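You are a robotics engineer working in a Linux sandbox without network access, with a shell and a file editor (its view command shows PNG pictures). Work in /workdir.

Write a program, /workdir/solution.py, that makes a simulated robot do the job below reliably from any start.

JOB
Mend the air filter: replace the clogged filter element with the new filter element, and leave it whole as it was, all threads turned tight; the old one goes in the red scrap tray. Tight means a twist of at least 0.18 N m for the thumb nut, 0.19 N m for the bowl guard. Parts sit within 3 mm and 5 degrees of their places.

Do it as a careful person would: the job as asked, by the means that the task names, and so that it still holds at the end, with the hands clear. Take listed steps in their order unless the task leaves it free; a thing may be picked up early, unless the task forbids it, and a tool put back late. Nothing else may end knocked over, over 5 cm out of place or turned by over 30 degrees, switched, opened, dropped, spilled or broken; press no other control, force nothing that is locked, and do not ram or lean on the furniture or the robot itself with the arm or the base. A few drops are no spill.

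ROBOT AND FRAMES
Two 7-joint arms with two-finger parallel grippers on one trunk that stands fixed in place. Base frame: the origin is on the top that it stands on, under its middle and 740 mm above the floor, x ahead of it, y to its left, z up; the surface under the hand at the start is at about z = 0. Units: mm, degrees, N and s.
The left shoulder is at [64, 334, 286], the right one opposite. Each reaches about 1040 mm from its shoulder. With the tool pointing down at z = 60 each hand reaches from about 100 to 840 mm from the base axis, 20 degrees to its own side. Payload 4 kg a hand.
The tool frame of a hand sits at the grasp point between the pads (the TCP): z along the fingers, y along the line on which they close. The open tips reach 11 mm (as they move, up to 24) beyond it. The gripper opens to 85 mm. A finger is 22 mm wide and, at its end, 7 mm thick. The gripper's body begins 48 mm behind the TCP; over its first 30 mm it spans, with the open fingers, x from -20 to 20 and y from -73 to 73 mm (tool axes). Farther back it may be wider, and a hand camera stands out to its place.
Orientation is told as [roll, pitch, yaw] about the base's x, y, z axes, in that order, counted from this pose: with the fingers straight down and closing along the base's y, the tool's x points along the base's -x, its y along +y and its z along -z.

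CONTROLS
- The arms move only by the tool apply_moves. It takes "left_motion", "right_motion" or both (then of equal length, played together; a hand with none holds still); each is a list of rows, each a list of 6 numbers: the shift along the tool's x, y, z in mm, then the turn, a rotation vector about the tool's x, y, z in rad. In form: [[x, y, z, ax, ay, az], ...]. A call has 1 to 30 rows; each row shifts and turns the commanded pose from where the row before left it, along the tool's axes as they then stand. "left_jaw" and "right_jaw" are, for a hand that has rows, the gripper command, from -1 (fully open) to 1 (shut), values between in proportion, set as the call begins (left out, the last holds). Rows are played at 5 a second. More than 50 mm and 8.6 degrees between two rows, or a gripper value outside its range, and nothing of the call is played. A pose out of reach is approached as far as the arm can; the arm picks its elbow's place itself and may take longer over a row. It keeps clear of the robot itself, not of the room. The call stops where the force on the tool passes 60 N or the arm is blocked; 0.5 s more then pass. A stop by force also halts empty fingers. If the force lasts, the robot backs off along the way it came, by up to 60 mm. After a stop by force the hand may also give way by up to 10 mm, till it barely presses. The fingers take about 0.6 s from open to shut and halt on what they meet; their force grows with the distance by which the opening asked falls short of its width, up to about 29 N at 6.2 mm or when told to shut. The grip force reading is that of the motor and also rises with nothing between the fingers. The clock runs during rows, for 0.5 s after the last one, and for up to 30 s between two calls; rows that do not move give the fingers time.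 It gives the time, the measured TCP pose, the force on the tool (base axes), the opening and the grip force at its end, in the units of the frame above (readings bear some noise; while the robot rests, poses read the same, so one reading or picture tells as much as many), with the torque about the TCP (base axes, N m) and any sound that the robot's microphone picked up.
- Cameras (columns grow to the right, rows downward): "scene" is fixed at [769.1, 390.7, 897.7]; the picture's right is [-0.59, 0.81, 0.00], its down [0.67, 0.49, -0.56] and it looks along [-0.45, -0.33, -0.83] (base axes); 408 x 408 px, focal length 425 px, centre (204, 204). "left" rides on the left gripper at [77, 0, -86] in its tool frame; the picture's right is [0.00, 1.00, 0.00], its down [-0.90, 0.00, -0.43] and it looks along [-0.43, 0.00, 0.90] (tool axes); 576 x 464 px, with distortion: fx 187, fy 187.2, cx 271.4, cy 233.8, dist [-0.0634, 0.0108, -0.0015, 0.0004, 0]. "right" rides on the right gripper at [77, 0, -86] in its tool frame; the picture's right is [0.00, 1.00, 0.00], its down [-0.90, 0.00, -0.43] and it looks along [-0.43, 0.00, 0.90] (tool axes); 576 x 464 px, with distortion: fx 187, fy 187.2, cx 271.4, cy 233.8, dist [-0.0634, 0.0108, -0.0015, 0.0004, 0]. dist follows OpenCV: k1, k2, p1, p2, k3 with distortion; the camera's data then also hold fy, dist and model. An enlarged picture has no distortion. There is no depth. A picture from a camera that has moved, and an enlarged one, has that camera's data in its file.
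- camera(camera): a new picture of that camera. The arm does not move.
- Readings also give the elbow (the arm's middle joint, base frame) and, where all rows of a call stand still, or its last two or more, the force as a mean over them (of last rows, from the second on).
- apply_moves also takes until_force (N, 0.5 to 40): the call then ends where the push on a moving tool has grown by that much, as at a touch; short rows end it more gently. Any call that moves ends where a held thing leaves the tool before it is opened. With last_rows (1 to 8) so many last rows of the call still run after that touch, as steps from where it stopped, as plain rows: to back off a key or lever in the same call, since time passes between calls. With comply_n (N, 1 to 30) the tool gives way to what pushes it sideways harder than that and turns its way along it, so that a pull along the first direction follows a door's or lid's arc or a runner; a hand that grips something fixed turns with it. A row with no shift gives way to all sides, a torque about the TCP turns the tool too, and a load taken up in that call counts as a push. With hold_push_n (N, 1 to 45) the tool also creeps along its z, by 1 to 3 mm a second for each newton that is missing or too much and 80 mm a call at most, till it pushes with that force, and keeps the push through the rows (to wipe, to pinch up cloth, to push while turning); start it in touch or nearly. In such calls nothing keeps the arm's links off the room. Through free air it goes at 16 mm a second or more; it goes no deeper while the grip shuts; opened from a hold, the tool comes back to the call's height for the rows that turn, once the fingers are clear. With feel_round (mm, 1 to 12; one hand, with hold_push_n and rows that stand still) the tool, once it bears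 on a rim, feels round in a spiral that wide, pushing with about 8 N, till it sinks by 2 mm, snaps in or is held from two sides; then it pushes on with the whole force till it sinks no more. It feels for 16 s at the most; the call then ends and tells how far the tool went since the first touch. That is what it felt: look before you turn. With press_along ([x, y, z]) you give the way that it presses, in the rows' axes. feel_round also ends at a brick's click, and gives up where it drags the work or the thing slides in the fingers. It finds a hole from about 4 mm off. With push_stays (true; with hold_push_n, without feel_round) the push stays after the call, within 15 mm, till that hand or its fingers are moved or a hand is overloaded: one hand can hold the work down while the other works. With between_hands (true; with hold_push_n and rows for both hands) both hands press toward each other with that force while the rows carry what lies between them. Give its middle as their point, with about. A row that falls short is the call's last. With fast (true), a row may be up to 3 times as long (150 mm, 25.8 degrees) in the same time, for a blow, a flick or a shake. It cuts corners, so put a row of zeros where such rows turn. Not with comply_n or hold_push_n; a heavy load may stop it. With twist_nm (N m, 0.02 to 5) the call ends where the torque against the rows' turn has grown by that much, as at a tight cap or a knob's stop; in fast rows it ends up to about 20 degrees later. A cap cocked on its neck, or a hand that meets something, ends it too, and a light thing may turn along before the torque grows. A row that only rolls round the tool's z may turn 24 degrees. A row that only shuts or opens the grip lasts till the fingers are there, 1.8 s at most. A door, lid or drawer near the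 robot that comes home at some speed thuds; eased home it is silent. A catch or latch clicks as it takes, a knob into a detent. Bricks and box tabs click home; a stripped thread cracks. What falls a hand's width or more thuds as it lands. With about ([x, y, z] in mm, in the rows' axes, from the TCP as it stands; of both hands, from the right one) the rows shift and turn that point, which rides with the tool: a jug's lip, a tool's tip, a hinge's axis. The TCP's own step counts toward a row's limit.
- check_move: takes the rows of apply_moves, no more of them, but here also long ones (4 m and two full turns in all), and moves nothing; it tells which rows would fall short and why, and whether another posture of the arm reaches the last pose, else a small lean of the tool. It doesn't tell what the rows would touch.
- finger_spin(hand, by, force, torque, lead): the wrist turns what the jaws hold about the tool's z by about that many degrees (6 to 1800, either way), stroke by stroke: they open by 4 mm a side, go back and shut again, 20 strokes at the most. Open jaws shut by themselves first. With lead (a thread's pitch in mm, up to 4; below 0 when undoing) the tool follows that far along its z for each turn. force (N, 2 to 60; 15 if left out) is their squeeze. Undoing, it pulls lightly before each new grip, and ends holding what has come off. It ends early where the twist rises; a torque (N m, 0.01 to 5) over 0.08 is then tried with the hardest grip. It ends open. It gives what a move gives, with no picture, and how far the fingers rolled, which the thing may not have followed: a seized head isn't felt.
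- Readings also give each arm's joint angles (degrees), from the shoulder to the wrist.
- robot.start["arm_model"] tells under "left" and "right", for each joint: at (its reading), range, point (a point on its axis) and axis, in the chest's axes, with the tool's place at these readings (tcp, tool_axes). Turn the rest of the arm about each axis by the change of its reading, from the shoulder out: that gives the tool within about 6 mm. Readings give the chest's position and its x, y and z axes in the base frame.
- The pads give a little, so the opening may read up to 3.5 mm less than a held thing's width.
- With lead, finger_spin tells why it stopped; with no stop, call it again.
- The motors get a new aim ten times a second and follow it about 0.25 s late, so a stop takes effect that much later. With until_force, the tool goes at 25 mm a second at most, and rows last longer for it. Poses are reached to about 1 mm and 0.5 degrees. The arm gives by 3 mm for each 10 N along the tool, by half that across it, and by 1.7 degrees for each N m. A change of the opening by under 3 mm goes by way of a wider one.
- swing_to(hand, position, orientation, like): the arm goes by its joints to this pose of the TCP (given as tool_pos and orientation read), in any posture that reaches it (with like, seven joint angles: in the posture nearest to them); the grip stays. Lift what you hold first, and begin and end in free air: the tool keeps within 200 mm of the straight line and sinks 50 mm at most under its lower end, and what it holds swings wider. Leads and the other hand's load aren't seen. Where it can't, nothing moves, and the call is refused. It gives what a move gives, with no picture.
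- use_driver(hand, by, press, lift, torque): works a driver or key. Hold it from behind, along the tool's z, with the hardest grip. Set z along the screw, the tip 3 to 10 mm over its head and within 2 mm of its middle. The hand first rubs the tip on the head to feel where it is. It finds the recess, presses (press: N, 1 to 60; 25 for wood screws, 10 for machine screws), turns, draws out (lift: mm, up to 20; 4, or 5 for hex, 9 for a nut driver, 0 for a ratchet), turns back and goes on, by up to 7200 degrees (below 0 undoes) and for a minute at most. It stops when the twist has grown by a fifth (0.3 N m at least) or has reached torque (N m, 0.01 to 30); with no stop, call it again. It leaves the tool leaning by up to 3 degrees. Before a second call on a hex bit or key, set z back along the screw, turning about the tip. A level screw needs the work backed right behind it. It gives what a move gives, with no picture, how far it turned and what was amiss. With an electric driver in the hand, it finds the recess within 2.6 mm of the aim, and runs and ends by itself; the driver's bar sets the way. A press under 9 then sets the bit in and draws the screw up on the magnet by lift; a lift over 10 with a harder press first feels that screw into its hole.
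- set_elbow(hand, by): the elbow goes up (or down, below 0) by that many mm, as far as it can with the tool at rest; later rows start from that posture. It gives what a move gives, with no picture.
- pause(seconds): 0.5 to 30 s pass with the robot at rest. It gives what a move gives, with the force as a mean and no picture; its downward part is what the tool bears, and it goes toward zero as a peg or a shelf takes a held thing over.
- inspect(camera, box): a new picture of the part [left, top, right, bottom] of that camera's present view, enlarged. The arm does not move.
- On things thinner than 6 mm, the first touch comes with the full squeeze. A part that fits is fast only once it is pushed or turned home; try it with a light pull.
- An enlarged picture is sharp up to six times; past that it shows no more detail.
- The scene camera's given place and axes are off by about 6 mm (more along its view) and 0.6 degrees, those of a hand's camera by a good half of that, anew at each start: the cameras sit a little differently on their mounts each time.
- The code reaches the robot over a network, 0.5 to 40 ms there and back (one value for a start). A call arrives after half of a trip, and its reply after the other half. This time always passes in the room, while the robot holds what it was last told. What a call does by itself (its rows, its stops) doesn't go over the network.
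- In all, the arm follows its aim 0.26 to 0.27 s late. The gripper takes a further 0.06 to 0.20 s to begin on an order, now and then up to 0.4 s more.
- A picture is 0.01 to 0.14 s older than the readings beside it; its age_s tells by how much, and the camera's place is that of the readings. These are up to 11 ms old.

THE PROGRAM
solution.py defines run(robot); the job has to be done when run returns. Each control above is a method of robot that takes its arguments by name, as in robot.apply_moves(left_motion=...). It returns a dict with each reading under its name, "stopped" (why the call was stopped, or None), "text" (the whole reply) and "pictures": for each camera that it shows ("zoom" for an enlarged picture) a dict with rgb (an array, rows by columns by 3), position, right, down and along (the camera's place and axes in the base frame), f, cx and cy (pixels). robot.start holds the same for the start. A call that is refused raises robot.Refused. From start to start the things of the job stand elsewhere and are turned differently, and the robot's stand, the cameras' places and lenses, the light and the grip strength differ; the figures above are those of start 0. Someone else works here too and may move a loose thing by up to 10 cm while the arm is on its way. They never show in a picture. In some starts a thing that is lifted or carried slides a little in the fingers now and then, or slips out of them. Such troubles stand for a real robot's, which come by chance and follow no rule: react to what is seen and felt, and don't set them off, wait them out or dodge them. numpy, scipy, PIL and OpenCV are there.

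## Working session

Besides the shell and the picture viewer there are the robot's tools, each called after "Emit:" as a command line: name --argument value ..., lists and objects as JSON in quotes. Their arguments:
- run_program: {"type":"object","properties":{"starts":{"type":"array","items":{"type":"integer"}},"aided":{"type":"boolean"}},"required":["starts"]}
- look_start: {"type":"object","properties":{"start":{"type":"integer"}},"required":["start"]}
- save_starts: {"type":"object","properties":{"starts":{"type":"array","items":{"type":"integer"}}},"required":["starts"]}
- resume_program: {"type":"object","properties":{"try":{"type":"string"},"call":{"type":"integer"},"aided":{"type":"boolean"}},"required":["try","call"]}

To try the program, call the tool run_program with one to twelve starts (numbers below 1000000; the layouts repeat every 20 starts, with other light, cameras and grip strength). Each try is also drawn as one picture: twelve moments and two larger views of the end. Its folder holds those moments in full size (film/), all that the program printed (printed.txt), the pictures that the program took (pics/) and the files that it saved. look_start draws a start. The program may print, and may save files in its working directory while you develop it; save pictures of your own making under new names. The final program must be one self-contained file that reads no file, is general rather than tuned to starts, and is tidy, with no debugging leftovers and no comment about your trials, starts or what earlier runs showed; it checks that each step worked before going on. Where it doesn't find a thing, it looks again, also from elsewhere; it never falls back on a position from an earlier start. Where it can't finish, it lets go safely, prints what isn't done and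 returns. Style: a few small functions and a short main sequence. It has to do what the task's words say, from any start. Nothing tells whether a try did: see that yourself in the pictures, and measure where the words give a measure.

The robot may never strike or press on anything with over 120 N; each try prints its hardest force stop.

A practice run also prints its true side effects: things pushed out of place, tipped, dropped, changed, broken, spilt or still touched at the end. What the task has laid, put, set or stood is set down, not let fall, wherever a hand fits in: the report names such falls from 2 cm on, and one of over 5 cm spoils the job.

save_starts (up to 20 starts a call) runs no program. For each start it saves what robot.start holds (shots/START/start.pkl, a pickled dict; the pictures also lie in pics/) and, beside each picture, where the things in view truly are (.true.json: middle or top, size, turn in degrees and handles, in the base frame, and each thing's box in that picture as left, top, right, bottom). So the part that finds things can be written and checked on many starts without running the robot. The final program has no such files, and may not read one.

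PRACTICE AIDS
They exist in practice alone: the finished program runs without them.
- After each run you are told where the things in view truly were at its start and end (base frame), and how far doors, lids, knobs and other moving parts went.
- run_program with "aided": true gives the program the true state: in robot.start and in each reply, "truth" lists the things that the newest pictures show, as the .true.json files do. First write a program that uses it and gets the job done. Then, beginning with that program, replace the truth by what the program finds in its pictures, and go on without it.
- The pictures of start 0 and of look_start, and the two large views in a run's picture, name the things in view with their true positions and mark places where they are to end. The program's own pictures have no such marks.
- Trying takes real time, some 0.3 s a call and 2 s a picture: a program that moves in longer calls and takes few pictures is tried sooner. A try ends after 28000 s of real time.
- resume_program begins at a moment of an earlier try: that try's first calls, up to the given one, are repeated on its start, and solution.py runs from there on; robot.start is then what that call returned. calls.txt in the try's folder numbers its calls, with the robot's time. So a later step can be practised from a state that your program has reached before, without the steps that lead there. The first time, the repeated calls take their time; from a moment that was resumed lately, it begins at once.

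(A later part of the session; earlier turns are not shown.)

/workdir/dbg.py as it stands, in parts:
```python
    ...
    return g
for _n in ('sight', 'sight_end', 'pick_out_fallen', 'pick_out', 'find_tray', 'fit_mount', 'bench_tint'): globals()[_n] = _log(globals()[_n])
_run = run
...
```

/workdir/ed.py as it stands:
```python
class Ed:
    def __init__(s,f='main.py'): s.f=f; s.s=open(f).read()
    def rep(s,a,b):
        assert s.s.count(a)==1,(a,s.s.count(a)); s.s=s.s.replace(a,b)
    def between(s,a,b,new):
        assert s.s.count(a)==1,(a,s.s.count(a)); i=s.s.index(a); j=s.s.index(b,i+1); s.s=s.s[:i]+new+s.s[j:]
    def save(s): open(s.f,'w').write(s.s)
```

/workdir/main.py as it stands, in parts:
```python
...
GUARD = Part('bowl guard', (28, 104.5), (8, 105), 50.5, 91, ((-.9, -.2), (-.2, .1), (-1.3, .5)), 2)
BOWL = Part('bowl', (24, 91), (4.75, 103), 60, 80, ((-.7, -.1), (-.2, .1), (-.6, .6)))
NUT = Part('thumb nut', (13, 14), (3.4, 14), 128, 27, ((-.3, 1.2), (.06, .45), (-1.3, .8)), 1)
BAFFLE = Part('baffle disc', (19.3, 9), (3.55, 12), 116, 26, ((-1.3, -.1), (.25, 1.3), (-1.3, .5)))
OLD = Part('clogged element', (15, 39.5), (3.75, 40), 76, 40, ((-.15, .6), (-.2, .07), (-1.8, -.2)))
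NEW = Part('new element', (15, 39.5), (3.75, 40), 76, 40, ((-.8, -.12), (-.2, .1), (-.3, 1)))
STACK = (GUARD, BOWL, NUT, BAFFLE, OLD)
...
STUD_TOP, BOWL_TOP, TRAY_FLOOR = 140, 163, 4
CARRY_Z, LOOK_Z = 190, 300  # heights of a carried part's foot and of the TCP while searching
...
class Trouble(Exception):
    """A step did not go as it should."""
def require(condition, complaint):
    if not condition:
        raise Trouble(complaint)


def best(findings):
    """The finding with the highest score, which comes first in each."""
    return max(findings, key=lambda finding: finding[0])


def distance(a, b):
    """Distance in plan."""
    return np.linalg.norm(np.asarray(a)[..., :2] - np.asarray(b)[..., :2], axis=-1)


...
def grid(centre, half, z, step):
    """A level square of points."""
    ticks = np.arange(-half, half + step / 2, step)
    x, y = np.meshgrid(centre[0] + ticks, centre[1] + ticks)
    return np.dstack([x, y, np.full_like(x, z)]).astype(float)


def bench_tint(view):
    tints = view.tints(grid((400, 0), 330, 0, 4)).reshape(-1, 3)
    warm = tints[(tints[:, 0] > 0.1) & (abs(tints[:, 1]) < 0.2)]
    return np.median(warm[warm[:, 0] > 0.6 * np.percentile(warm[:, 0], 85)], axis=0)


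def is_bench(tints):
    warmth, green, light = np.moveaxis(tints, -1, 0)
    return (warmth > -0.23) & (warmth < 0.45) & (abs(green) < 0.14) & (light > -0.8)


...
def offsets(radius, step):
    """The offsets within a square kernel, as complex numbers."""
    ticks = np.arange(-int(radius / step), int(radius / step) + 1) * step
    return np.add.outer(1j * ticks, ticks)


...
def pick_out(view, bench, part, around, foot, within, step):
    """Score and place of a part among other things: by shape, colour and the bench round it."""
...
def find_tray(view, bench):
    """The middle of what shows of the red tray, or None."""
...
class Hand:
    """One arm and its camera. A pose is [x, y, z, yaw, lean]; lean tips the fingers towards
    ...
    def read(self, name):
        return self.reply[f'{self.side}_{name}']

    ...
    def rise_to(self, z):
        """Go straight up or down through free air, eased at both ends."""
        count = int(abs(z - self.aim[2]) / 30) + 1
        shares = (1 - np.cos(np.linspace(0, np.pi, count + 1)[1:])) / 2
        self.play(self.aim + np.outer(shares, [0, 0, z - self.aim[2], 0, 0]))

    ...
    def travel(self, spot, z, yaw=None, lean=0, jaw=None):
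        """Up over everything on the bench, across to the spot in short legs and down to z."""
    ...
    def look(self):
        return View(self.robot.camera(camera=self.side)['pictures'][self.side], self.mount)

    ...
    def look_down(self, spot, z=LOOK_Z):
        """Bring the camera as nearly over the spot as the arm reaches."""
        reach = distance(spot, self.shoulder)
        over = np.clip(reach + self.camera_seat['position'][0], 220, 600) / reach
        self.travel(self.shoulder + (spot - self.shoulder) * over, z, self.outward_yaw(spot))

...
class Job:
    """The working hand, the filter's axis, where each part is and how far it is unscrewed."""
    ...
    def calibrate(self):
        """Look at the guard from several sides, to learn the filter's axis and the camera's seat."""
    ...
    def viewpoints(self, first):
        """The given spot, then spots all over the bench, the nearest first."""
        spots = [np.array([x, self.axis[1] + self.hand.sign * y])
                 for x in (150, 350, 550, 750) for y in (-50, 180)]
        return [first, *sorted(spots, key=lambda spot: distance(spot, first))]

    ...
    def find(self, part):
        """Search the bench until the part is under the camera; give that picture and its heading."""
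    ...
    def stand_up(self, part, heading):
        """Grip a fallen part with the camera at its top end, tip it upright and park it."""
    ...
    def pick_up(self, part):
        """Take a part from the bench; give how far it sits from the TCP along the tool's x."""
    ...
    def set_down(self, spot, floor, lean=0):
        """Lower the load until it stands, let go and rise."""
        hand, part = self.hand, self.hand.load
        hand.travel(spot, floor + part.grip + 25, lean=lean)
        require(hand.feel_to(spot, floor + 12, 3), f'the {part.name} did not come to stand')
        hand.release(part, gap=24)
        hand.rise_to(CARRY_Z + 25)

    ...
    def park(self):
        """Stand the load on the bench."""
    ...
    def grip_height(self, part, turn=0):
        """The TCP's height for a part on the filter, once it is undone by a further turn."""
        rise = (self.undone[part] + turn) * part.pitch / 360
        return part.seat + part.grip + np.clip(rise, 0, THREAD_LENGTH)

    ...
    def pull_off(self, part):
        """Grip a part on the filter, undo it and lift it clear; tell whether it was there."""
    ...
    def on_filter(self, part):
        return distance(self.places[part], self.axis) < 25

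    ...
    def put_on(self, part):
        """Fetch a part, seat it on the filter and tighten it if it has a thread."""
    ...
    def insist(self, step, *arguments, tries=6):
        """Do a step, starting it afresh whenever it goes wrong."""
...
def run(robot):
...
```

```bash
cd /workdir; grep -n -B9 "Trouble: something" runs/026_start25/log.txt | cut -c1-250; echo; sed -n '/stand_up\/grasp/,/release/p' runs/026_start27/log.txt | cut -c1-230 | tail -42
```

```text
156-   > sight_end ['bowl'] 0.1519499225503733
157-122 338.6 best/look_at_end/travel/rise_to 5 [501.9, -340.9, 215.0] e [1.2, 1.0, 0.0] [0.0, -0.1, 55.0] j7 -119.1 F [-0.1, 0.3, -0.5] M 0.0 el 671.1 gf 0.1 op 85.3  
158-123 347.8 swing_to stand_up/best/look_at_end/travel/swing [566.0, -247.5, 214.4] [0.1, -0.1, -124.9] [11.4, 31.8, 3.8, 80.5, -2.0, 67.8, 47.6] op 85.3 
159-124 354.3 best/look_at_end/travel/feel_to 30 [566.8, -247.6, 67.7] e [0.1, 0.1, -1.3] [0.0, -0.1, -125.0] j7 47.7 F [-0.9, -0.4, 0.0] M -0.01 el 595.4 gf 0.0 op 85.3  
160-125 inspect pick_up/stand_up/best/look_at_end/zoom real 626
161-   > sight_end ['bowl'] 0.7254221275608604
162-126 355.8 pick_up/stand_up/travel/rise_to 5 [566.2, -248.1, 215.0] e [-0.5, -0.4, 0.0] [0.1, -0.1, -125.0] j7 47.6 F [0.5, -0.1, -0.4] M 0.0 el 641.7 gf 0.0 op 85.3  
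163-127 356.8 swing_to take_off/pick_up/stand_up/travel/swing [548.8, -272.4, 215.1] [0.1, 0.0, -125.0] [9.0, 29.1, 3.8, 85.1, -1.9, 65.8, 50.2] op 85.3 
164-128 363.6 pick_up/stand_up/travel/feel_to 30 [549.9, -272.9, 68.1] e [1.0, 0.2, 33.1] [0.0, -0.1, -125.0] j7 50.4 F [0.3, -0.7, -0.1] M -0.02 el 602.7 gf 0.2 op 85.3 the force on the tool changed by as much as was asked; the commanded pose now li
165:Trouble: something is in the way.
--
174-   > sight_end ['bowl'] 0.15661025320997965
175-135 384.9 best/look_at_end/travel/rise_to 5 [500.0, -341.0, 215.6] e [-1.3, 0.2, 0.6] [-0.1, 0.0, 55.0] j7 -119.4 F [0.0, -0.1, -0.4] M 0.03 el 674.6 gf 0.1 op 85.3  
176-136 394.0 swing_to stand_up/best/look_at_end/travel/swing [566.7, -247.3, 214.6] [0.0, 0.0, -124.9] [11.0, 31.9, 3.0, 80.4, -1.7, 67.8, 47.3] op 85.3 
177-137 400.6 best/look_at_end/travel/feel_to 30 [567.0, -248.4, 66.8] e [-0.3, -1.4, -2.2] [0.0, -0.1, -125.0] j7 48.4 F [-0.3, 0.0, -1.2] M 0.01 el 592.3 gf 0.0 op 85.3  
178-138 inspect pick_up/stand_up/best/look_at_end/zoom real 695
179-   > sight_end ['bowl'] 0.7132809344860216
180-139 402.1 pick_up/stand_up/travel/rise_to 5 [566.1, -249.8, 213.8] e [-1.2, -2.8, -1.2] [0.1, 0.0, -125.0] j7 47.5 F [0.5, 0.0, 0.6] M 0.0 el 644.3 gf 0.1 op 85.3  
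181-140 403.1 swing_to take_off/pick_up/stand_up/travel/swing [549.8, -271.8, 215.5] [0.1, 0.1, -125.0] [8.5, 29.2, 3.0, 84.9, -1.6, 65.9, 49.8] op 85.3 
182-141 409.9 pick_up/stand_up/travel/feel_to 30 [549.4, -273.1, 67.7] e [-0.1, -0.7, 32.7] [0.0, -0.1, -124.9] j7 49.9 F [-0.1, 0.2, 0.1] M -0.02 el 603.6 gf 0.1 op 85.3 the force on the tool changed by as much as was asked; the commanded pose now l
183:Trouble: something is in the way.
--
205-   > pick_out ['new element'] [0.32, [470.74, -232.61]]
206-   > pick_out_fallen ['new element'] [1.0, [405.17, -185.34], 0]
207-159 459.4 swing_to stand_up/best/look_at_end/travel/swing [385.3, -185.4, 215.0] [0.0, -0.1, 0.1] [11.4, 13.5, -15.0, 110.0, 4.2, 57.0, 151.8] op 58.7 
208-160 466.2 best/look_at_end/travel/feel_to 30 [384.4, -185.6, 58.0] e [-0.5, -0.3, -2.0] [0.0, 0.0, 0.1] j7 145.6 F [0.2, 0.5, 0.7] M 0.02 el 645.8 gf 0.1 op 85.5  
209-161 inspect pick_up/stand_up/best/look_at_end/zoom real 809
210-   > sight_end ['new element'] 0.7676121621549936
211-162 468.0 best/look_at_end/travel/rise_to 6 [385.5, -185.1, 214.5] e [0.6, 0.2, -0.5] [0.1, -0.2, 0.1] j7 152.0 F [0.3, 1.0, 0.1] M 0.03 el 697.2 gf 0.0 op 85.5  
212-163 477.2 swing_to stand_up/best/look_at_end/travel/swing [425.5, -185.4, 214.8] [-0.2, -0.1, -180.0] [29.6, 17.2, 10.8, 104.4, -4.0, 58.9, -17.2] op 85.5 
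213-164 482.2 best/look_at_end/travel/feel_to 30 [424.6, -185.9, 115.5] e [-0.8, -0.6, 55.5] [0.0, -0.1, -180.0] j7 -15.1 F [-0.9, 0.8, 1.2] M -0.03 el 661.9 gf 0.2 op 85.5 the force on the tool changed by as much as was asked; the commanded pose now
214:Trouble: something is in the way.
--
218-   > pick_out ['new element'] [0.37, [467.34, -236.7]]
219-   > pick_out_fallen ['new element'] [1.0, [404.59, -185.48], 0]
220-168 494.6 swing_to stand_up/best/look_at_end/travel/swing [384.4, -185.7, 215.1] [-0.2, -0.1, 0.0] [11.6, 13.4, -15.0, 110.2, 4.4, 56.9, 151.4] op 85.5 
221-169 501.5 best/look_at_end/travel/feel_to 30 [384.5, -185.7, 58.1] e [0.2, -0.2, -1.9] [-0.2, -0.1, 0.0] j7 145.9 F [0.0, -0.1, -0.4] M 0.0 el 646.9 gf 0.0 op 85.5  
222-170 inspect pick_up/stand_up/best/look_at_end/zoom real 860
223-   > sight_end ['new element'] 0.7508688670705962
224-171 503.3 best/look_at_end/travel/rise_to 6 [384.0, -186.0, 213.6] e [-0.3, -0.5, -1.4] [-0.2, -0.2, -0.1] j7 152.1 F [0.1, -1.0, 0.3] M 0.01 el 697.8 gf 0.0 op 85.5  
225-172 512.5 swing_to stand_up/best/look_at_end/travel/swing [424.8, -185.6, 214.8] [-0.1, 0.0, -179.8] [30.9, 17.0, 12.4, 104.7, -4.3, 58.7, -16.6] op 85.5 
226-173 517.5 best/look_at_end/travel/feel_to 30 [424.9, -185.2, 115.4] e [0.1, 0.3, 55.4] [0.0, 0.0, -179.8] j7 -14.3 F [-1.2, -0.1, 1.5] M -0.01 el 663.4 gf 0.3 op 85.5 the force on the tool changed by as much as was asked; the commanded pose now l
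227:Trouble: something is in the way.

78 194.4 take_off/pick_up/stand_up/grasp 1 [600.8, 216.7, 37.8] e [-1.0, 0.7, -1.2] [-0.1, 0.0, -120.0] j7 -58.4 F [0.24, -0.1, 0.18] M -0.02 el 553.4 gf 41.1 op 55.3  
79 196.7 stand_up/park/travel/rise_to 9 [601.2, 217.0, 279.0] e [-0.6, 1.0, -2.0] [-0.2, 0.0, -120.0] j7 -63.4 F [-0.2, -0.7, -0.3] M -0.03 el 624.7 gf 40.8 op 55.3  
80 200.0 swing_to pick_up/stand_up/park/travel/swing [409.9, 184.5, 281.4] [0.1, 0.1, -90.3] [23.5, 11.3, 1.3, 98.6, -0.1, 69.9, -111.9] op 55.3 
81 camera take_off/pick_up/stand_up/park/look real 359
82 210.1 swing_to pick_up/stand_up/park/travel/swing [569.8, 134.7, 281.3] [0.0, 0.1, 90.2] [25.3, 33.8, 8.8, 64.5, -5.1, 82.0, 72.6] op 55.3 
83 211.8 swing_to stand_up/park/set_down/travel/swing [570.3, 134.5, 281.4] [0.1, 24.8, 90.0] [5.2, 30.5, -3.5, 75.5, -24.0, 72.0, 89.1] op 55.3 
84 213.6 swing_to stand_up/park/set_down/travel/swing [569.9, 134.8, 280.6] [-0.2, 49.8, 89.8] [-18.7, 36.6, -23.3, 84.3, -39.9, 66.9, 107.8] op 55.3 
85 215.3 swing_to stand_up/park/set_down/travel/swing [569.8, 134.9, 280.9] [0.8, 75.2, 90.8] [-32.5, 51.5, -36.6, 89.0, -51.8, 67.9, 125.3] op 55.3 
86 222.4 park/set_down/travel/feel_to 30 [569.4, 135.8, 116.7] e [-0.6, 1.3, 0.7] [1.0, 75.1, 90.9] j7 139.8 F [0.2, 0.4, -0.8] M -0.02 el 432.7 gf 40.0 op 55.3  
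87 224.6 stand_up/park/set_down/feel_to 24 [570.2, 135.9, 90.7] e [0.2, 1.4, 78.7] [0.7, 75.2, 90.6] j7 141.5 F [-0.4, -0.2, 0.4] M -0.01 el 414.3 gf 40.3 op 55.3 the force on the tool changed by as much as was asked; the commande
88 225.8 stand_up/park/set_down/release 1 [570.2, 135.9, 90.6] e [0.2, 1.4, -0.1] [0.7, 75.2, 90.6] j7 141.5 F [0.26, -0.06, 0.2] M 0.04 el 414.3 gf 0.0 op 80.7  
147 366.5 take_off/pick_up/stand_up/grasp 1 [617.8, 298.3, 34.1] e [0.3, 0.3, -0.9] [0.0, 0.1, -60.1] j7 -106.3 F [-0.14, 0.0, 0.01] M 0.01 el 544.7 gf 40.7 op 48.5  
148 368.7 stand_up/park/travel/rise_to 8 [618.6, 298.8, 269.9] e [1.1, 0.8, -0.1] [0.0, 0.1, -60.1] j7 -112.0 F [0.3, -0.8, -1.1] M 0.0 el 615.9 gf 41.1 op 48.5  
149 370.4 swing_to pick_up/stand_up/park/travel/swing [514.0, 241.0, 270.4] [0.1, 0.1, -75.1] [21.4, 22.8, 15.3, 85.2, -6.0, 72.8, -110.3] op 48.5 
150 371.9 swing_to pick_up/stand_up/park/travel/swing [410.4, 184.4, 269.9] [0.0, -0.1, -89.9] [23.0, 12.0, 0.8, 100.0, -0.2, 67.9, -112.2] op 48.5 
151 camera take_off/pick_up/stand_up/park/look real 654
152 377.6 swing_to pick_up/stand_up/park/travel/swing [519.9, 134.6, 269.6] [0.0, -0.1, -179.7] [35.8, 28.2, 21.3, 77.5, -10.3, 76.2, -14.6] op 48.5 
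153 382.7 swing_to pick_up/stand_up/park/travel/swing [630.2, 84.7, 270.4] [0.1, 0.1, 90.2] [27.4, 46.7, 12.7, 42.7, -9.4, 91.3, 71.0] op 48.5 
154 384.4 swing_to stand_up/park/set_down/travel/swing [630.4, 85.1, 269.5] [0.0, 25.0, 89.8] [14.0, 40.3, 6.0, 60.1, -29.3, 77.1, 86.6] op 48.0 
155 386.7 swing_to stand_up/park/set_down/travel/swing [630.3, 84.9, 270.0] [0.0, 50.1, 89.8] [-12.7, 45.5, -26.7, 70.8, -34.5, 65.6, 98.7] op 48.0 
156 388.3 swing_to stand_up/park/set_down/travel/swing [629.8, 84.5, 270.0] [-0.4, 74.9, 89.5] [-27.8, 60.8, -46.4, 76.6, -41.8, 60.9, 114.3] op 48.0 
157 395.5 park/set_down/travel/feel_to 30 [629.6, 85.2, 104.8] e [-0.4, 0.7, -0.2] [-0.3, 74.8, 89.6] j7 127.3 F [0.0, -0.3, -1.1] M -0.02 el 378.9 gf 40.5 op 48.0  
158 397.6 stand_up/park/set_down/feel_to 21 [628.8, 85.2, 77.8] e [-1.2, 0.7, 65.8] [-0.6, 74.9, 89.4] j7 129.7 F [0.4, -0.7, 0.4] M 0.03 el 360.9 gf 40.4 op 48.0 the force on the tool changed by as much as was asked; the commande
159 398.8 stand_up/park/set_down/release 1 [628.7, 85.2, 77.8] e [-1.3, 0.7, 0.0] [-0.5, 74.9, 89.4] j7 129.7 F [0.02, -0.25, -0.02] M 0.01 el 360.9 gf 0.1 op 72.8  
216 549.8 take_off/pick_up/stand_up/grasp 1 [609.5, 310.4, 25.7] e [-0.4, 1.0, -0.3] [0.1, -0.1, -95.0] j7 -73.6 F [-0.08, 0.03, -0.05] M -0.01 el 547.5 gf 40.8 op 28.7  
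217 551.8 stand_up/park/travel/rise_to 7 [608.1, 308.3, 230.2] e [-1.8, -1.1, 0.2] [0.1, -0.2, -95.0] j7 -78.1 F [-0.6, 0.1, -0.6] M 0.0 el 623.1 gf 41.4 op 28.7  
218 553.4 swing_to pick_up/stand_up/park/travel/swing [509.6, 246.8, 230.2] [-0.2, 0.0, -92.4] [14.9, 24.1, 6.6, 90.5, -2.9, 65.9, -95.3] op 28.7 
219 555.0 swing_to pick_up/stand_up/park/travel/swing [410.2, 183.7, 230.2] [0.1, 0.0, -90.2] [26.3, 14.3, 4.7, 105.0, -1.3, 60.6, -110.8] op 28.7 
220 camera take_off/pick_up/stand_up/park/look real 994
221 560.3 swing_to pick_up/stand_up/park/travel/swing [520.1, 134.9, 230.3] [-0.2, 0.0, -179.9] [23.2, 29.4, 0.5, 81.6, -0.1, 69.1, -22.8] op 28.7 
222 565.8 swing_to pick_up/stand_up/park/travel/swing [630.2, 84.3, 229.8] [0.2, 0.1, 90.3] [29.4, 47.4, 16.5, 49.1, -12.3, 85.0, 72.8] op 28.7 
223 567.4 swing_to stand_up/park/set_down/travel/swing [630.0, 84.6, 229.7] [0.2, 25.1, 89.9] [13.6, 41.8, 4.9, 64.8, -29.6, 71.6, 89.1] op 28.7 
224 569.5 swing_to stand_up/park/set_down/travel/swing [629.8, 85.2, 230.2] [-0.3, 49.9, 90.0] [-13.2, 47.9, -27.1, 74.4, -34.8, 60.8, 102.4] op 28.7 
225 571.2 swing_to stand_up/park/set_down/travel/swing [629.6, 84.8, 229.6] [-0.4, 75.1, 89.5] [-26.8, 63.8, -43.5, 77.5, -43.6, 60.2, 119.6] op 28.7 
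226 578.4 park/set_down/travel/feel_to 30 [630.9, 85.7, 66.4] e [0.9, 1.2, 1.4] [-0.3, 75.0, 89.6] j7 131.0 F [0.1, 0.5, -0.5] M -0.01 el 351.3 gf 40.6 op 28.7  
227 580.5 stand_up/park/set_down/feel_to 12 [631.1, 85.9, 39.4] e [1.1, 1.4, 27.4] [-0.5, 75.0, 89.3] j7 133.0 F [0.0, 0.0, 1.0] M -0.01 el 333.9 gf 40.6 op 28.7 the force on the tool changed by as much as was asked; the commanded
228 581.7 stand_up/park/set_down/release 1 [631.1, 85.9, 39.3] e [1.1, 1.4, -0.1] [-0.5, 75.0, 89.4] j7 133.0 F [0.0, -0.2, 0.06] M -0.02 el 333.9 gf 0.1 op 53.8  
```

View /workdir/runs/026_start25/film.png

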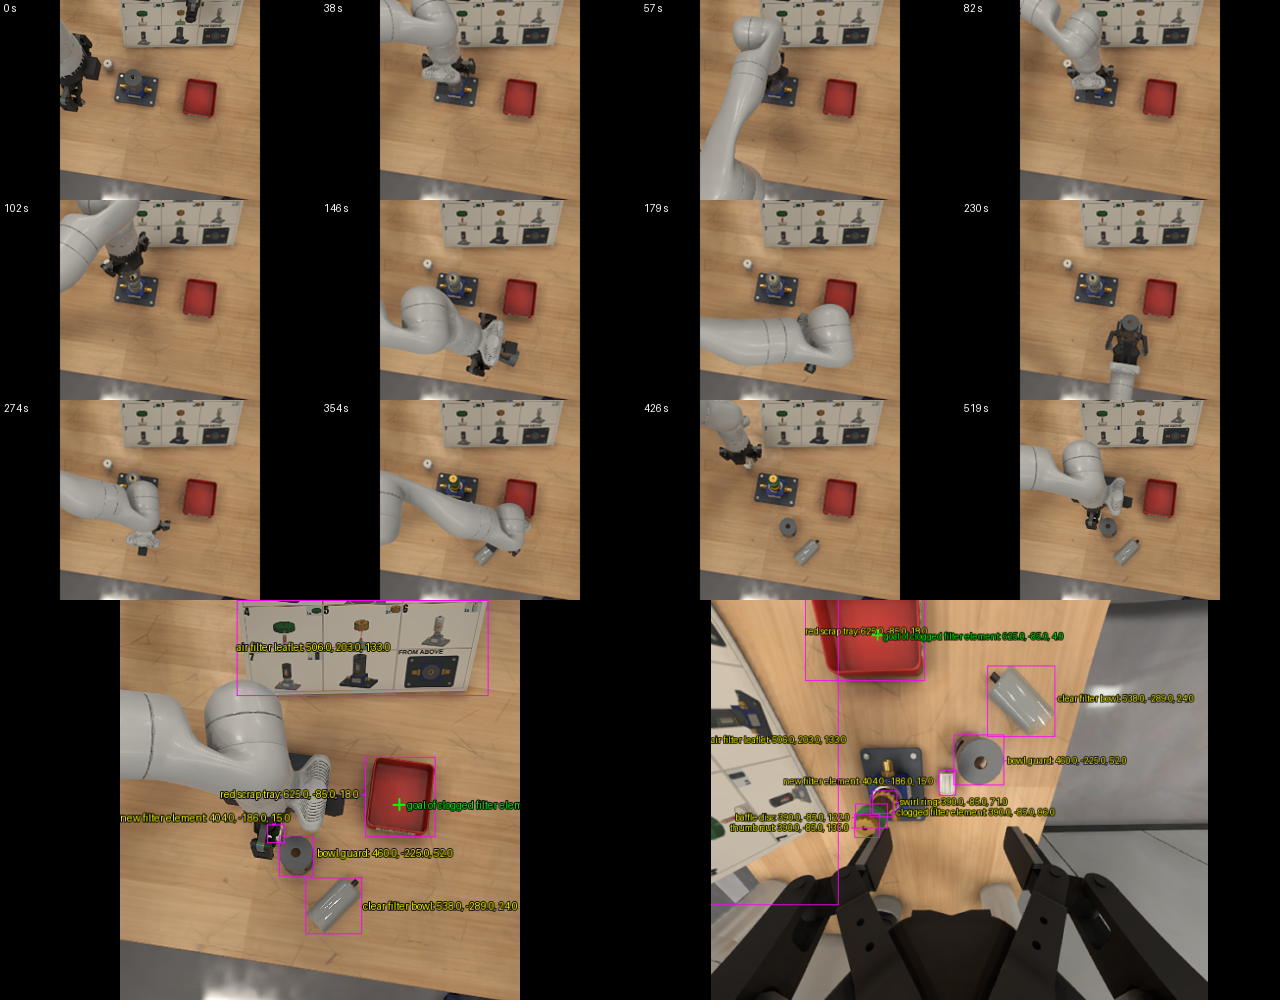

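```bash
cd /workdir; cat > /tmp/e1.py <<'E'
import sys; sys.path.insert(0,'/workdir')
from ed import Ed
e=Ed()
e.rep("hand.travel(end, radius + 45, yaw, jaw=85)","hand.travel(end, radius + 45, yaw, jaw=2 * radius + 20)")
e.rep('''def has_colour(tints, part):''','''def is_red(tints):
    return (tints[..., 0] > 0.2) & (tints[..., 1] < -0.25)


def has_colour(tints, part):''')
e.rep('''def ring_share(mask, inner, outer, step):''','''def close_gaps(mask, radius, step):
    return ndimage.binary_closing(mask, abs(offsets(radius, step)) <= radius)


def ring_share(mask, inner, outer, step):''')
e.rep('''    coloured = ndimage.binary_closing(has_colour(tints, part) & ~is_bench(tints),
                                      abs(offsets(radius / 3, step)) <= radius / 3)
''','''    coloured = close_gaps(has_colour(tints, part) & ~is_bench(tints), radius / 3, step)
''')
e.rep('''def find_tray(view, bench):''','''def pick_out_tray(view, bench):''')
e.rep('''    warmth, green, _ = np.moveaxis(view.tints(points) - bench, -1, 0)
    blobs, count = ndimage.label(ndimage.binary_opening((warmth > 0.2) & (green < -0.25)))
''','''    blobs, count = ndimage.label(ndimage.binary_opening(is_red(view.tints(points) - bench)))
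''')
e.rep('''def fit_mount(sightings, z):''','''def shows_in_tray(view, bench, part, middle, step=2):
    """The largest share of a patch within the tray that has the part's colour."""
    tints = view.tints(grid(middle, 130, 25, step)) - bench
    inside = close_gaps(is_red(tints), 30, step)
    return ring_share(inside & has_colour(tints, part), 0, part.rim[0], step).max()


def fit_mount(sightings, z):''')
e.between('''        self.hand = self.places = self.bench''','''    def calibrate(self):''','''        self.hands = [Hand(robot, side) for side in ('left', 'right')]
        self.hand, self.undone = self.hands[0], Counter()
        self.places = self.bench = self.axis = self.tray = None

    def get_ready(self):
        """Find the filter, give the job to the hand on its side and move the other one away."""
        for x in (300, 450, None):
            views = [hand.look() for hand in self.hands]
            benches = [bench_tint(view) for view in views]
            score, self.axis = best(pick_out(view, bench, GUARD, (420, 0), GUARD.seat, 300, 1.5)
                                    for view, bench in zip(views, benches))
            if score > 0.3:
                break
            require(x, 'the filter is not to be seen')
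            for hand in self.hands:
                hand.travel(np.array([x, hand.sign * 170]), 400)
        worker = int(self.axis[1] < 0)
        self.hand, self.bench, idle = self.hands[worker], benches[worker], self.hands[1 - worker]
        idle.travel(np.array([350, idle.sign * 300]), 440)
        self.places = self.hand.places
        self.places.update(dict.fromkeys(STACK, self.axis))
        self.places[NEW] = best(pick_out(view, bench, NEW, (420, 0), 0, 400, 1.5)
                                for view, bench in zip(views, benches))[1]
        trays = [pick_out_tray(view, bench) for view, bench in zip(views, benches)]
        self.tray = next(spot for spot in (*trays, self.axis) if spot is not None)

''')
e.rep("self.robot, self.troubles = robot, (Trouble, robot.Refused)","self.troubles = Trouble, robot.Refused")
e.rep('''            self.stand_up(part, heading)
            return self.pick_up(part)
''','''            self.stand_up(part, heading)
            view, heading = self.find(part)
            require(heading is None, f'the {part.name} fell over again')
''')
e.between('''    def scrap(self):''','''    def grip_height(''','''    def find_tray(self):
        """Search the bench until the tray is under the camera; give that picture."""
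        for spot in self.viewpoints(self.tray):
            for _ in range(3):
                self.hand.look_down(spot, CARRY_Z + OLD.grip)
                view = self.hand.look()
                seen = pick_out_tray(view, self.bench)
                if seen is None:
                    break
                if distance(seen, spot) < 25:
                    self.tray = seen
                    return view
                spot = seen
        raise Trouble('the scrap tray is not to be seen')

    def in_tray(self, part):
        view = self.find_tray()
        return shows_in_tray(view, self.bench, part, self.tray) > 0.3

''')
e.between('''    def take_off(self, part):''','''    def put_on(self, part):''','''    def take(self, part):
        """Get a part into the hand, from the filter or from where it fell."""
        if not (self.on_filter(part) and self.pull_off(part)):
            self.pick_up(part)

    def take_off(self, part):
        self.take(part)
        self.park()

    def scrap(self, part):
        """Stand a part in the middle of the tray, unless it has already fallen in."""
        if self.on_filter(part) or not self.in_tray(part):
            self.take(part)
            self.find_tray()
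            self.set_down(self.tray, TRAY_FLOOR)
            require(self.in_tray(part), f'the {part.name} is not in the tray')

''')
e.between('''def run(robot):''','''        job.hand.rise_to(LOOK_Z)''','''def run(robot):
    job = Job(robot)
    steps = [*((f'take off the {part.name}', job.take_off, part) for part in COVERS),
             (f'scrap the {OLD.name}', job.scrap, OLD),
             *((f'fit the {part.name}', job.put_on, part) for part in (NEW, *reversed(COVERS)))]
    try:
        job.insist(job.get_ready)
        job.insist(job.calibrate)
        while steps:
            job.insist(*steps[0][1:])
            del steps[0]
''')
e.rep("STACK = (GUARD, BOWL, NUT, BAFFLE, OLD)","COVERS = (GUARD, BOWL, NUT, BAFFLE)  # what sits over the element, outermost first")
e.rep("dict.fromkeys(STACK, self.axis)","dict.fromkeys((*COVERS, OLD), self.axis)")
e.save()
E
python3 /tmp/e1.py; sed -i "s/'find_tray', 'fit_mount'/'pick_out_tray', 'shows_in_tray', 'fit_mount'/" dbg.py; cat main.py dbg.py > solution.py; python3 -c "import ast;ast.parse(open('solution.py').read())"; python3 -m pyflakes main.py; awk 'length>100{print FILENAME": "FNR": "length}' main.py
```

```text
main.py: 476: 101
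main.py: 532: 101
main.py: 711: 101
python3.13: No module named pyflakes
```

Emit:
run_program --starts '[41,71,72,74,76,77,78,80,75,70,79,55]'

```text
start 41: the program ran to its end; ended at 794 s after 415 calls; force stops 0; side effects: none; picture: runs/027_start41/film.png
truly, at the start (base frame, mm): swirl ring middle [410.0, 85.0, 71.0], turned 180.0 degrees; new filter element middle [514.0, 148.0, 20.0], turned -135.0 degrees; clear filter bowl middle [410.0, 85.0, 112.0], turned 180.0 degrees; bowl guard middle [410.0, 85.0, 103.0], turned 180.0 degrees; clogged filter element middle [410.0, 85.0, 96.0], turned 180.0 degrees; scrap top [175.0, 85.0, 4.0], turned 180.0 degrees; air filter leaflet middle [459.0, -184.0, 133.0], turned 172.0 degrees
truly, at the end (base frame, mm): swirl ring middle [410.0, 85.0, 71.0], turned 180.0 degrees; new filter element middle [411.0, 85.0, 96.0], turned -135.0 degrees; baffle disc middle [410.0, 85.0, 122.0], turned 148.0 degrees; clear filter bowl middle [411.0, 85.0, 112.0], turned -134.0 degrees; thumb nut middle [410.0, 85.0, 135.0], turned -21.0 degrees; bowl guard middle [410.0, 85.0, 103.0], turned 176.0 degrees; clogged filter element middle [174.0, 85.0, 24.0], turned 72.0 degrees; scrap top [175.0, 85.0, 4.0], turned 180.0 degrees; air filter leaflet middle [459.0, -184.0, 133.0], turned 172.0 degrees; red scrap tray middle [175.0, 85.0, 18.0], turned 180.0 degrees
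Trouble: the thumb nut slipped out of the fingers.
Trouble: the thumb nut slipped out of the fingers.
The filter is mended.

start 71: the program ran to its end; ended at 801 s after 384 calls; force stops 0; side effects: none; picture: runs/027_start71/film.png
truly, at the start (base frame, mm): swirl ring middle [390.0, -85.0, 71.0], turned 0.0 degrees; new filter element middle [248.0, -207.0, 20.0], turned -176.0 degrees; clear filter bowl middle [390.0, -85.0, 112.0], turned 0.0 degrees; bowl guard middle [390.0, -85.0, 103.0], turned 0.0 degrees; clogged filter element middle [390.0, -85.0, 96.0], turned 0.0 degrees; scrap top [625.0, -85.0, 4.0], turned 0.0 degrees; air filter leaflet middle [462.0, 174.0, 133.0], turned 12.0 degrees; red scrap tray middle [625.0, -85.0, 18.0], turned 0.0 degrees
truly, at the end (base frame, mm): swirl ring middle [390.0, -85.0, 71.0], turned 0.0 degrees; new filter element middle [391.0, -85.0, 96.0], turned 66.0 degrees; clear filter bowl middle [390.0, -85.0, 112.0], turned -149.0 degrees; bowl guard middle [390.0, -85.0, 103.0], turned -142.0 degrees; clogged filter element middle [626.0, -84.0, 24.0], turned 65.0 degrees; scrap top [625.0, -85.0, 4.0], turned 0.0 degrees; air filter leaflet middle [462.0, 174.0, 133.0], turned 12.0 degrees; red scrap tray middle [625.0, -85.0, 18.0], turned 0.0 degrees
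The filter is mended.

start 72: the program ran to its end; ended at 762 s after 365 calls; force stops 0; side effects: none; picture: runs/027_start72/film.png
truly, at the start (base frame, mm): new filter element middle [353.0, -7.0, 20.0], turned -55.0 degrees; clear filter bowl middle [390.0, -85.0, 112.0], turned 0.0 degrees; bowl guard middle [390.0, -85.0, 103.0], turned 0.0 degrees; scrap top [625.0, -85.0, 4.0], turned 0.0 degrees; air filter leaflet middle [505.0, 206.0, 133.0], turned 1.0 degrees
truly, at the end (base frame, mm): new filter element middle [390.0, -86.0, 96.0], turned -55.0 degrees; clear filter bowl middle [390.0, -85.0, 112.0], turned 101.0 degrees; thumb nut middle [390.0, -85.0, 135.0], turned 88.0 degrees; bowl guard middle [390.0, -85.0, 103.0], turned -134.0 degrees; clogged filter element middle [624.0, -84.0, 24.0], turned 97.0 degrees; scrap top [625.0, -85.0, 4.0], turned 0.0 degrees; red scrap tray middle [625.0, -85.0, 18.0], turned 0.0 degrees; air filter leaflet middle [505.0, 206.0, 133.0], turned 1.0 degrees
The filter is mended.

start 74: the program ran to its end; ended at 771 s after 368 calls; force stops 0; side effects: none; picture: runs/027_start74/film.png
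truly, at the start (base frame, mm): swirl ring middle [390.0, -85.0, 71.0], turned 0.0 degrees; new filter element middle [192.0, -73.0, 20.0], turned -35.0 degrees; clear filter bowl middle [390.0, -85.0, 112.0], turned 0.0 degrees; bowl guard middle [390.0, -85.0, 103.0], turned 0.0 degrees; clogged filter element middle [390.0, -85.0, 96.0], turned 0.0 degrees; scrap top [625.0, -85.0, 4.0], turned 0.0 degrees; air filter leaflet middle [431.0, 148.0, 133.0], turned -17.0 degrees
truly, at the end (base frame, mm): swirl ring middle [390.0, -85.0, 71.0], turned 0.0 degrees; new filter element middle [389.0, -85.0, 96.0], turned -35.0 degrees; clear filter bowl middle [390.0, -85.0, 112.0], turned 43.0 degrees; bowl guard middle [390.0, -85.0, 103.0], turned -102.0 degrees; clogged filter element middle [624.0, -84.0, 24.0], turned 18.0 degrees; scrap top [625.0, -85.0, 4.0], turned 0.0 degrees; air filter leaflet middle [431.0, 148.0, 133.0], turned -17.0 degrees; red scrap tray middle [625.0, -85.0, 18.0], turned 0.0 degrees
The filter is mended.

start 76: the program ran to its end; ended at 874 s after 401 calls; force stops 0; side effects: none; picture: runs/027_start76/film.png
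truly, at the start (base frame, mm): new filter element middle [348.0, -224.0, 20.0], turned -32.0 degrees; clear filter bowl middle [390.0, -85.0, 112.0], turned 0.0 degrees; bowl guard middle [390.0, -85.0, 103.0], turned 0.0 degrees; clogged filter element middle [390.0, -85.0, 96.0], turned 0.0 degrees; scrap top [625.0, -85.0, 4.0], turned 0.0 degrees; air filter leaflet middle [337.0, 106.0, 133.0], turned 3.0 degrees
truly, at the end (base frame, mm): new filter element middle [391.0, -85.0, 96.0], turned -6.0 degrees; clear filter bowl middle [389.0, -85.0, 112.0], turned -132.0 degrees; bowl guard middle [390.0, -85.0, 103.0], turned 114.0 degrees; clogged filter element middle [625.0, -84.0, 24.0], turned 41.0 degrees; scrap top [625.0, -85.0, 4.0], turned 0.0 degrees; air filter leaflet middle [337.0, 106.0, 133.0], turned 3.0 degrees; red scrap tray middle [625.0, -85.0, 18.0], turned 0.0 degrees
Trouble: the new element is no longer where it was.
Trouble: the bowl guard slid in the fingers.
Could not park the bowl guard: something is in the way.
The filter is mended.

start 77: the program ran to its end; ended at 721 s after 340 calls; force stops 0; side effects: none; picture: runs/027_start77/film.png
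truly, at the start (base frame, mm): new filter element middle [312.0, 10.0, 20.0], turned 176.0 degrees; clear filter bowl middle [390.0, -85.0, 112.0], turned 0.0 degrees; bowl guard middle [390.0, -85.0, 103.0], turned 0.0 degrees; clogged filter element middle [390.0, -85.0, 96.0], turned 0.0 degrees; scrap top [625.0, -85.0, 4.0], turned 0.0 degrees; air filter leaflet middle [527.0, 242.0, 133.0], turned 7.0 degrees; red scrap tray middle [625.0, -85.0, 18.0], turned 0.0 degrees
truly, at the end (base frame, mm): new filter element middle [390.0, -85.0, 96.0], turned 175.0 degrees; clear filter bowl middle [389.0, -85.0, 112.0], turned 43.0 degrees; thumb nut middle [390.0, -85.0, 135.0], turned 66.0 degrees; bowl guard middle [390.0, -85.0, 103.0], turned -100.0 degrees; clogged filter element middle [625.0, -84.0, 24.0], turned 18.0 degrees; scrap top [625.0, -85.0, 4.0], turned 0.0 degrees; red scrap tray middle [625.0, -85.0, 18.0], turned 0.0 degrees; air filter leaflet middle [527.0, 242.0, 133.0], turned 7.0 degrees
The filter is mended.

start 78: the program ran to its end; ended at 765 s after 376 calls; force stops 0; side effects: none; picture: runs/027_start78/film.png
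truly, at the start (base frame, mm): swirl ring middle [390.0, -85.0, 71.0], turned 0.0 degrees; new filter element middle [173.0, -121.0, 20.0], turned 160.0 degrees; clear filter bowl middle [390.0, -85.0, 112.0], turned 0.0 degrees; bowl guard middle [390.0, -85.0, 103.0], turned 0.0 degrees; clogged filter element middle [390.0, -85.0, 96.0], turned 0.0 degrees; scrap top [625.0, -85.0, 4.0], turned 0.0 degrees; air filter leaflet middle [444.0, 156.0, 133.0], turned -8.0 degrees; red scrap tray middle [625.0, -85.0, 18.0], turned 0.0 degrees
truly, at the end (base frame, mm): new filter element middle [391.0, -85.0, 96.0], turned 14.0 degrees; clear filter bowl middle [389.0, -85.0, 112.0], turned 43.0 degrees; bowl guard middle [390.0, -85.0, 103.0], turned -102.0 degrees; clogged filter element middle [625.0, -84.0, 24.0], turned 19.0 degrees; scrap top [625.0, -85.0, 4.0], turned 0.0 degrees; air filter leaflet middle [444.0, 156.0, 133.0], turned -8.0 degrees; red scrap tray middle [625.0, -85.0, 18.0], turned 0.0 degrees
The filter is mended.

start 80: the program ran to its end; ended at 756 s after 369 calls; force stops 0; side effects: none; picture: runs/027_start80/film.png
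truly, at the start (base frame, mm): swirl ring middle [360.0, 85.0, 71.0], turned 180.0 degrees; new filter element middle [592.0, 129.0, 20.0], turned -157.0 degrees; clear filter bowl middle [360.0, 85.0, 112.0], turned 180.0 degrees; bowl guard middle [360.0, 85.0, 103.0], turned 180.0 degrees; clogged filter element middle [360.0, 85.0, 96.0], turned 180.0 degrees; scrap top [125.0, 85.0, 4.0], turned 180.0 degrees; air filter leaflet middle [451.0, -183.0, 133.0], turned 173.0 degrees
truly, at the end (base frame, mm): swirl ring middle [360.0, 85.0, 71.0], turned 180.0 degrees; new filter element middle [361.0, 84.0, 96.0], turned -157.0 degrees; baffle disc middle [361.0, 85.0, 122.0], turned 80.0 degrees; clear filter bowl middle [360.0, 85.0, 112.0], turned 9.0 degrees; thumb nut middle [360.0, 85.0, 135.0], turned -73.0 degrees; bowl guard middle [360.0, 85.0, 103.0], turned 99.0 degrees; clogged filter element middle [125.0, 86.0, 24.0], turned 130.0 degrees; scrap top [125.0, 85.0, 4.0], turned 180.0 degrees; air filter leaflet middle [451.0, -183.0, 133.0], turned 173.0 degrees; red scrap tray middle [125.0, 85.0, 18.0], turned 180.0 degrees
Trouble: the thumb nut is no longer where it was.
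The filter is mended.

start 75: the program ran to its end; ended at 712 s after 336 calls; force stops 0; side effects: none; picture: runs/027_start75/film.png
truly, at the start (base frame, mm): swirl ring middle [410.0, 85.0, 71.0], turned 180.0 degrees; new filter element middle [368.0, 230.0, 20.0], turned 76.0 degrees; clear filter bowl middle [410.0, 85.0, 112.0], turned 180.0 degrees; bowl guard middle [410.0, 85.0, 103.0], turned 180.0 degrees; clogged filter element middle [410.0, 85.0, 96.0], turned 180.0 degrees; scrap top [175.0, 85.0, 4.0], turned 180.0 degrees; air filter leaflet middle [339.0, -220.0, 133.0], turned 178.0 degrees
truly, at the end (base frame, mm): swirl ring middle [410.0, 85.0, 71.0], turned 180.0 degrees; new filter element middle [410.0, 84.0, 96.0], turned 152.0 degrees; baffle disc middle [409.0, 85.0, 122.0], turned 38.0 degrees; clear filter bowl middle [410.0, 85.0, 112.0], turned 167.0 degrees; thumb nut middle [410.0, 85.0, 135.0], turned -70.0 degrees; bowl guard middle [410.0, 85.0, 103.0], turned -143.0 degrees; clogged filter element middle [175.0, 84.0, 24.0], turned 176.0 degrees; scrap top [175.0, 85.0, 4.0], turned 180.0 degrees; air filter leaflet middle [339.0, -220.0, 133.0], turned 178.0 degrees; red scrap tray middle [175.0, 85.0, 18.0], turned 180.0 degrees
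The filter is mended.

start 70: the program ran to its end; ended at 732 s after 356 calls; force stops 0; side effects: none; picture: runs/027_start70/film.png
truly, at the start (base frame, mm): new filter element middle [247.0, -148.0, 20.0], turned -114.0 degrees; clear filter bowl middle [390.0, -85.0, 112.0], turned 0.0 degrees; bowl guard middle [390.0, -85.0, 103.0], turned 0.0 degrees; clogged filter element middle [390.0, -85.0, 96.0], turned 0.0 degrees; scrap top [625.0, -85.0, 4.0], turned 0.0 degrees; air filter leaflet middle [473.0, 140.0, 133.0], turned 8.0 degrees
truly, at the end (base frame, mm): new filter element middle [390.0, -85.0, 96.0], turned -114.0 degrees; clear filter bowl middle [390.0, -85.0, 112.0], turned 6.0 degrees; bowl guard middle [390.0, -85.0, 103.0], turned -139.0 degrees; clogged filter element middle [625.0, -84.0, 24.0], turned 53.0 degrees; scrap top [625.0, -85.0, 4.0], turned 0.0 degrees; air filter leaflet middle [473.0, 140.0, 133.0], turned 8.0 degrees; red scrap tray middle [625.0, -85.0, 18.0], turned 0.0 degrees
The filter is mended.

start 79: the program ran to its end; ended at 832 s after 396 calls; force stops 0; side effects: none; picture: runs/027_start79/film.png
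truly, at the start (base frame, mm): swirl ring middle [390.0, -85.0, 71.0], turned 0.0 degrees; new filter element middle [178.0, -152.0, 20.0], turned 22.0 degrees; clear filter bowl middle [390.0, -85.0, 112.0], turned 0.0 degrees; bowl guard middle [390.0, -85.0, 103.0], turned 0.0 degrees; clogged filter element middle [390.0, -85.0, 96.0], turned 0.0 degrees; scrap top [625.0, -85.0, 4.0], turned 0.0 degrees; air filter leaflet middle [403.0, 174.0, 133.0], turned 10.0 degrees
truly, at the end (base frame, mm): new filter element middle [390.0, -85.0, 96.0], turned -128.0 degrees; baffle disc middle [390.0, -85.0, 122.0], turned 44.0 degrees; clear filter bowl middle [390.0, -85.0, 112.0], turned 9.0 degrees; thumb nut middle [390.0, -85.0, 135.0], turned 50.0 degrees; bowl guard middle [390.0, -85.0, 103.0], turned -174.0 degrees; clogged filter element middle [625.0, -84.0, 24.0], turned -139.0 degrees; scrap top [625.0, -85.0, 4.0], turned 0.0 degrees; air filter leaflet middle [403.0, 174.0, 133.0], turned 10.0 degrees; red scrap tray middle [625.0, -85.0, 18.0], turned 0.0 degrees
The filter is mended.

start 55: the program ran to its end; ended at 760 s after 376 calls; force stops 0; side effects: none; picture: runs/027_start55/film.png
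truly, at the start (base frame, mm): swirl ring middle [410.0, 85.0, 71.0], turned 180.0 degrees; new filter element middle [368.0, 230.0, 20.0], turned 76.0 degrees; clear filter bowl middle [410.0, 85.0, 112.0], turned 180.0 degrees; bowl guard middle [410.0, 85.0, 103.0], turned 180.0 degrees; clogged filter element middle [410.0, 85.0, 96.0], turned 180.0 degrees; scrap top [175.0, 85.0, 4.0], turned 180.0 degrees; air filter leaflet middle [339.0, -220.0, 133.0], turned 178.0 degrees
truly, at the end (base frame, mm): swirl ring middle [410.0, 84.0, 71.0], turned 180.0 degrees; new filter element middle [410.0, 85.0, 96.0], turned 152.0 degrees; baffle disc middle [410.0, 84.0, 122.0], turned 136.0 degrees; clear filter bowl middle [410.0, 85.0, 112.0], turned 142.0 degrees; thumb nut middle [410.0, 85.0, 135.0], turned -76.0 degrees; bowl guard middle [410.0, 85.0, 103.0], turned -158.0 degrees; clogged filter element middle [175.0, 82.0, 24.0], turned 119.0 degrees; scrap top [175.0, 85.0, 4.0], turned 180.0 degrees; air filter leaflet middle [339.0, -220.0, 133.0], turned 178.0 degrees; red scrap tray middle [175.0, 85.0, 18.0], turned 180.0 degrees
Trouble: the thumb nut slipped out of the fingers.
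The filter is mended.
```

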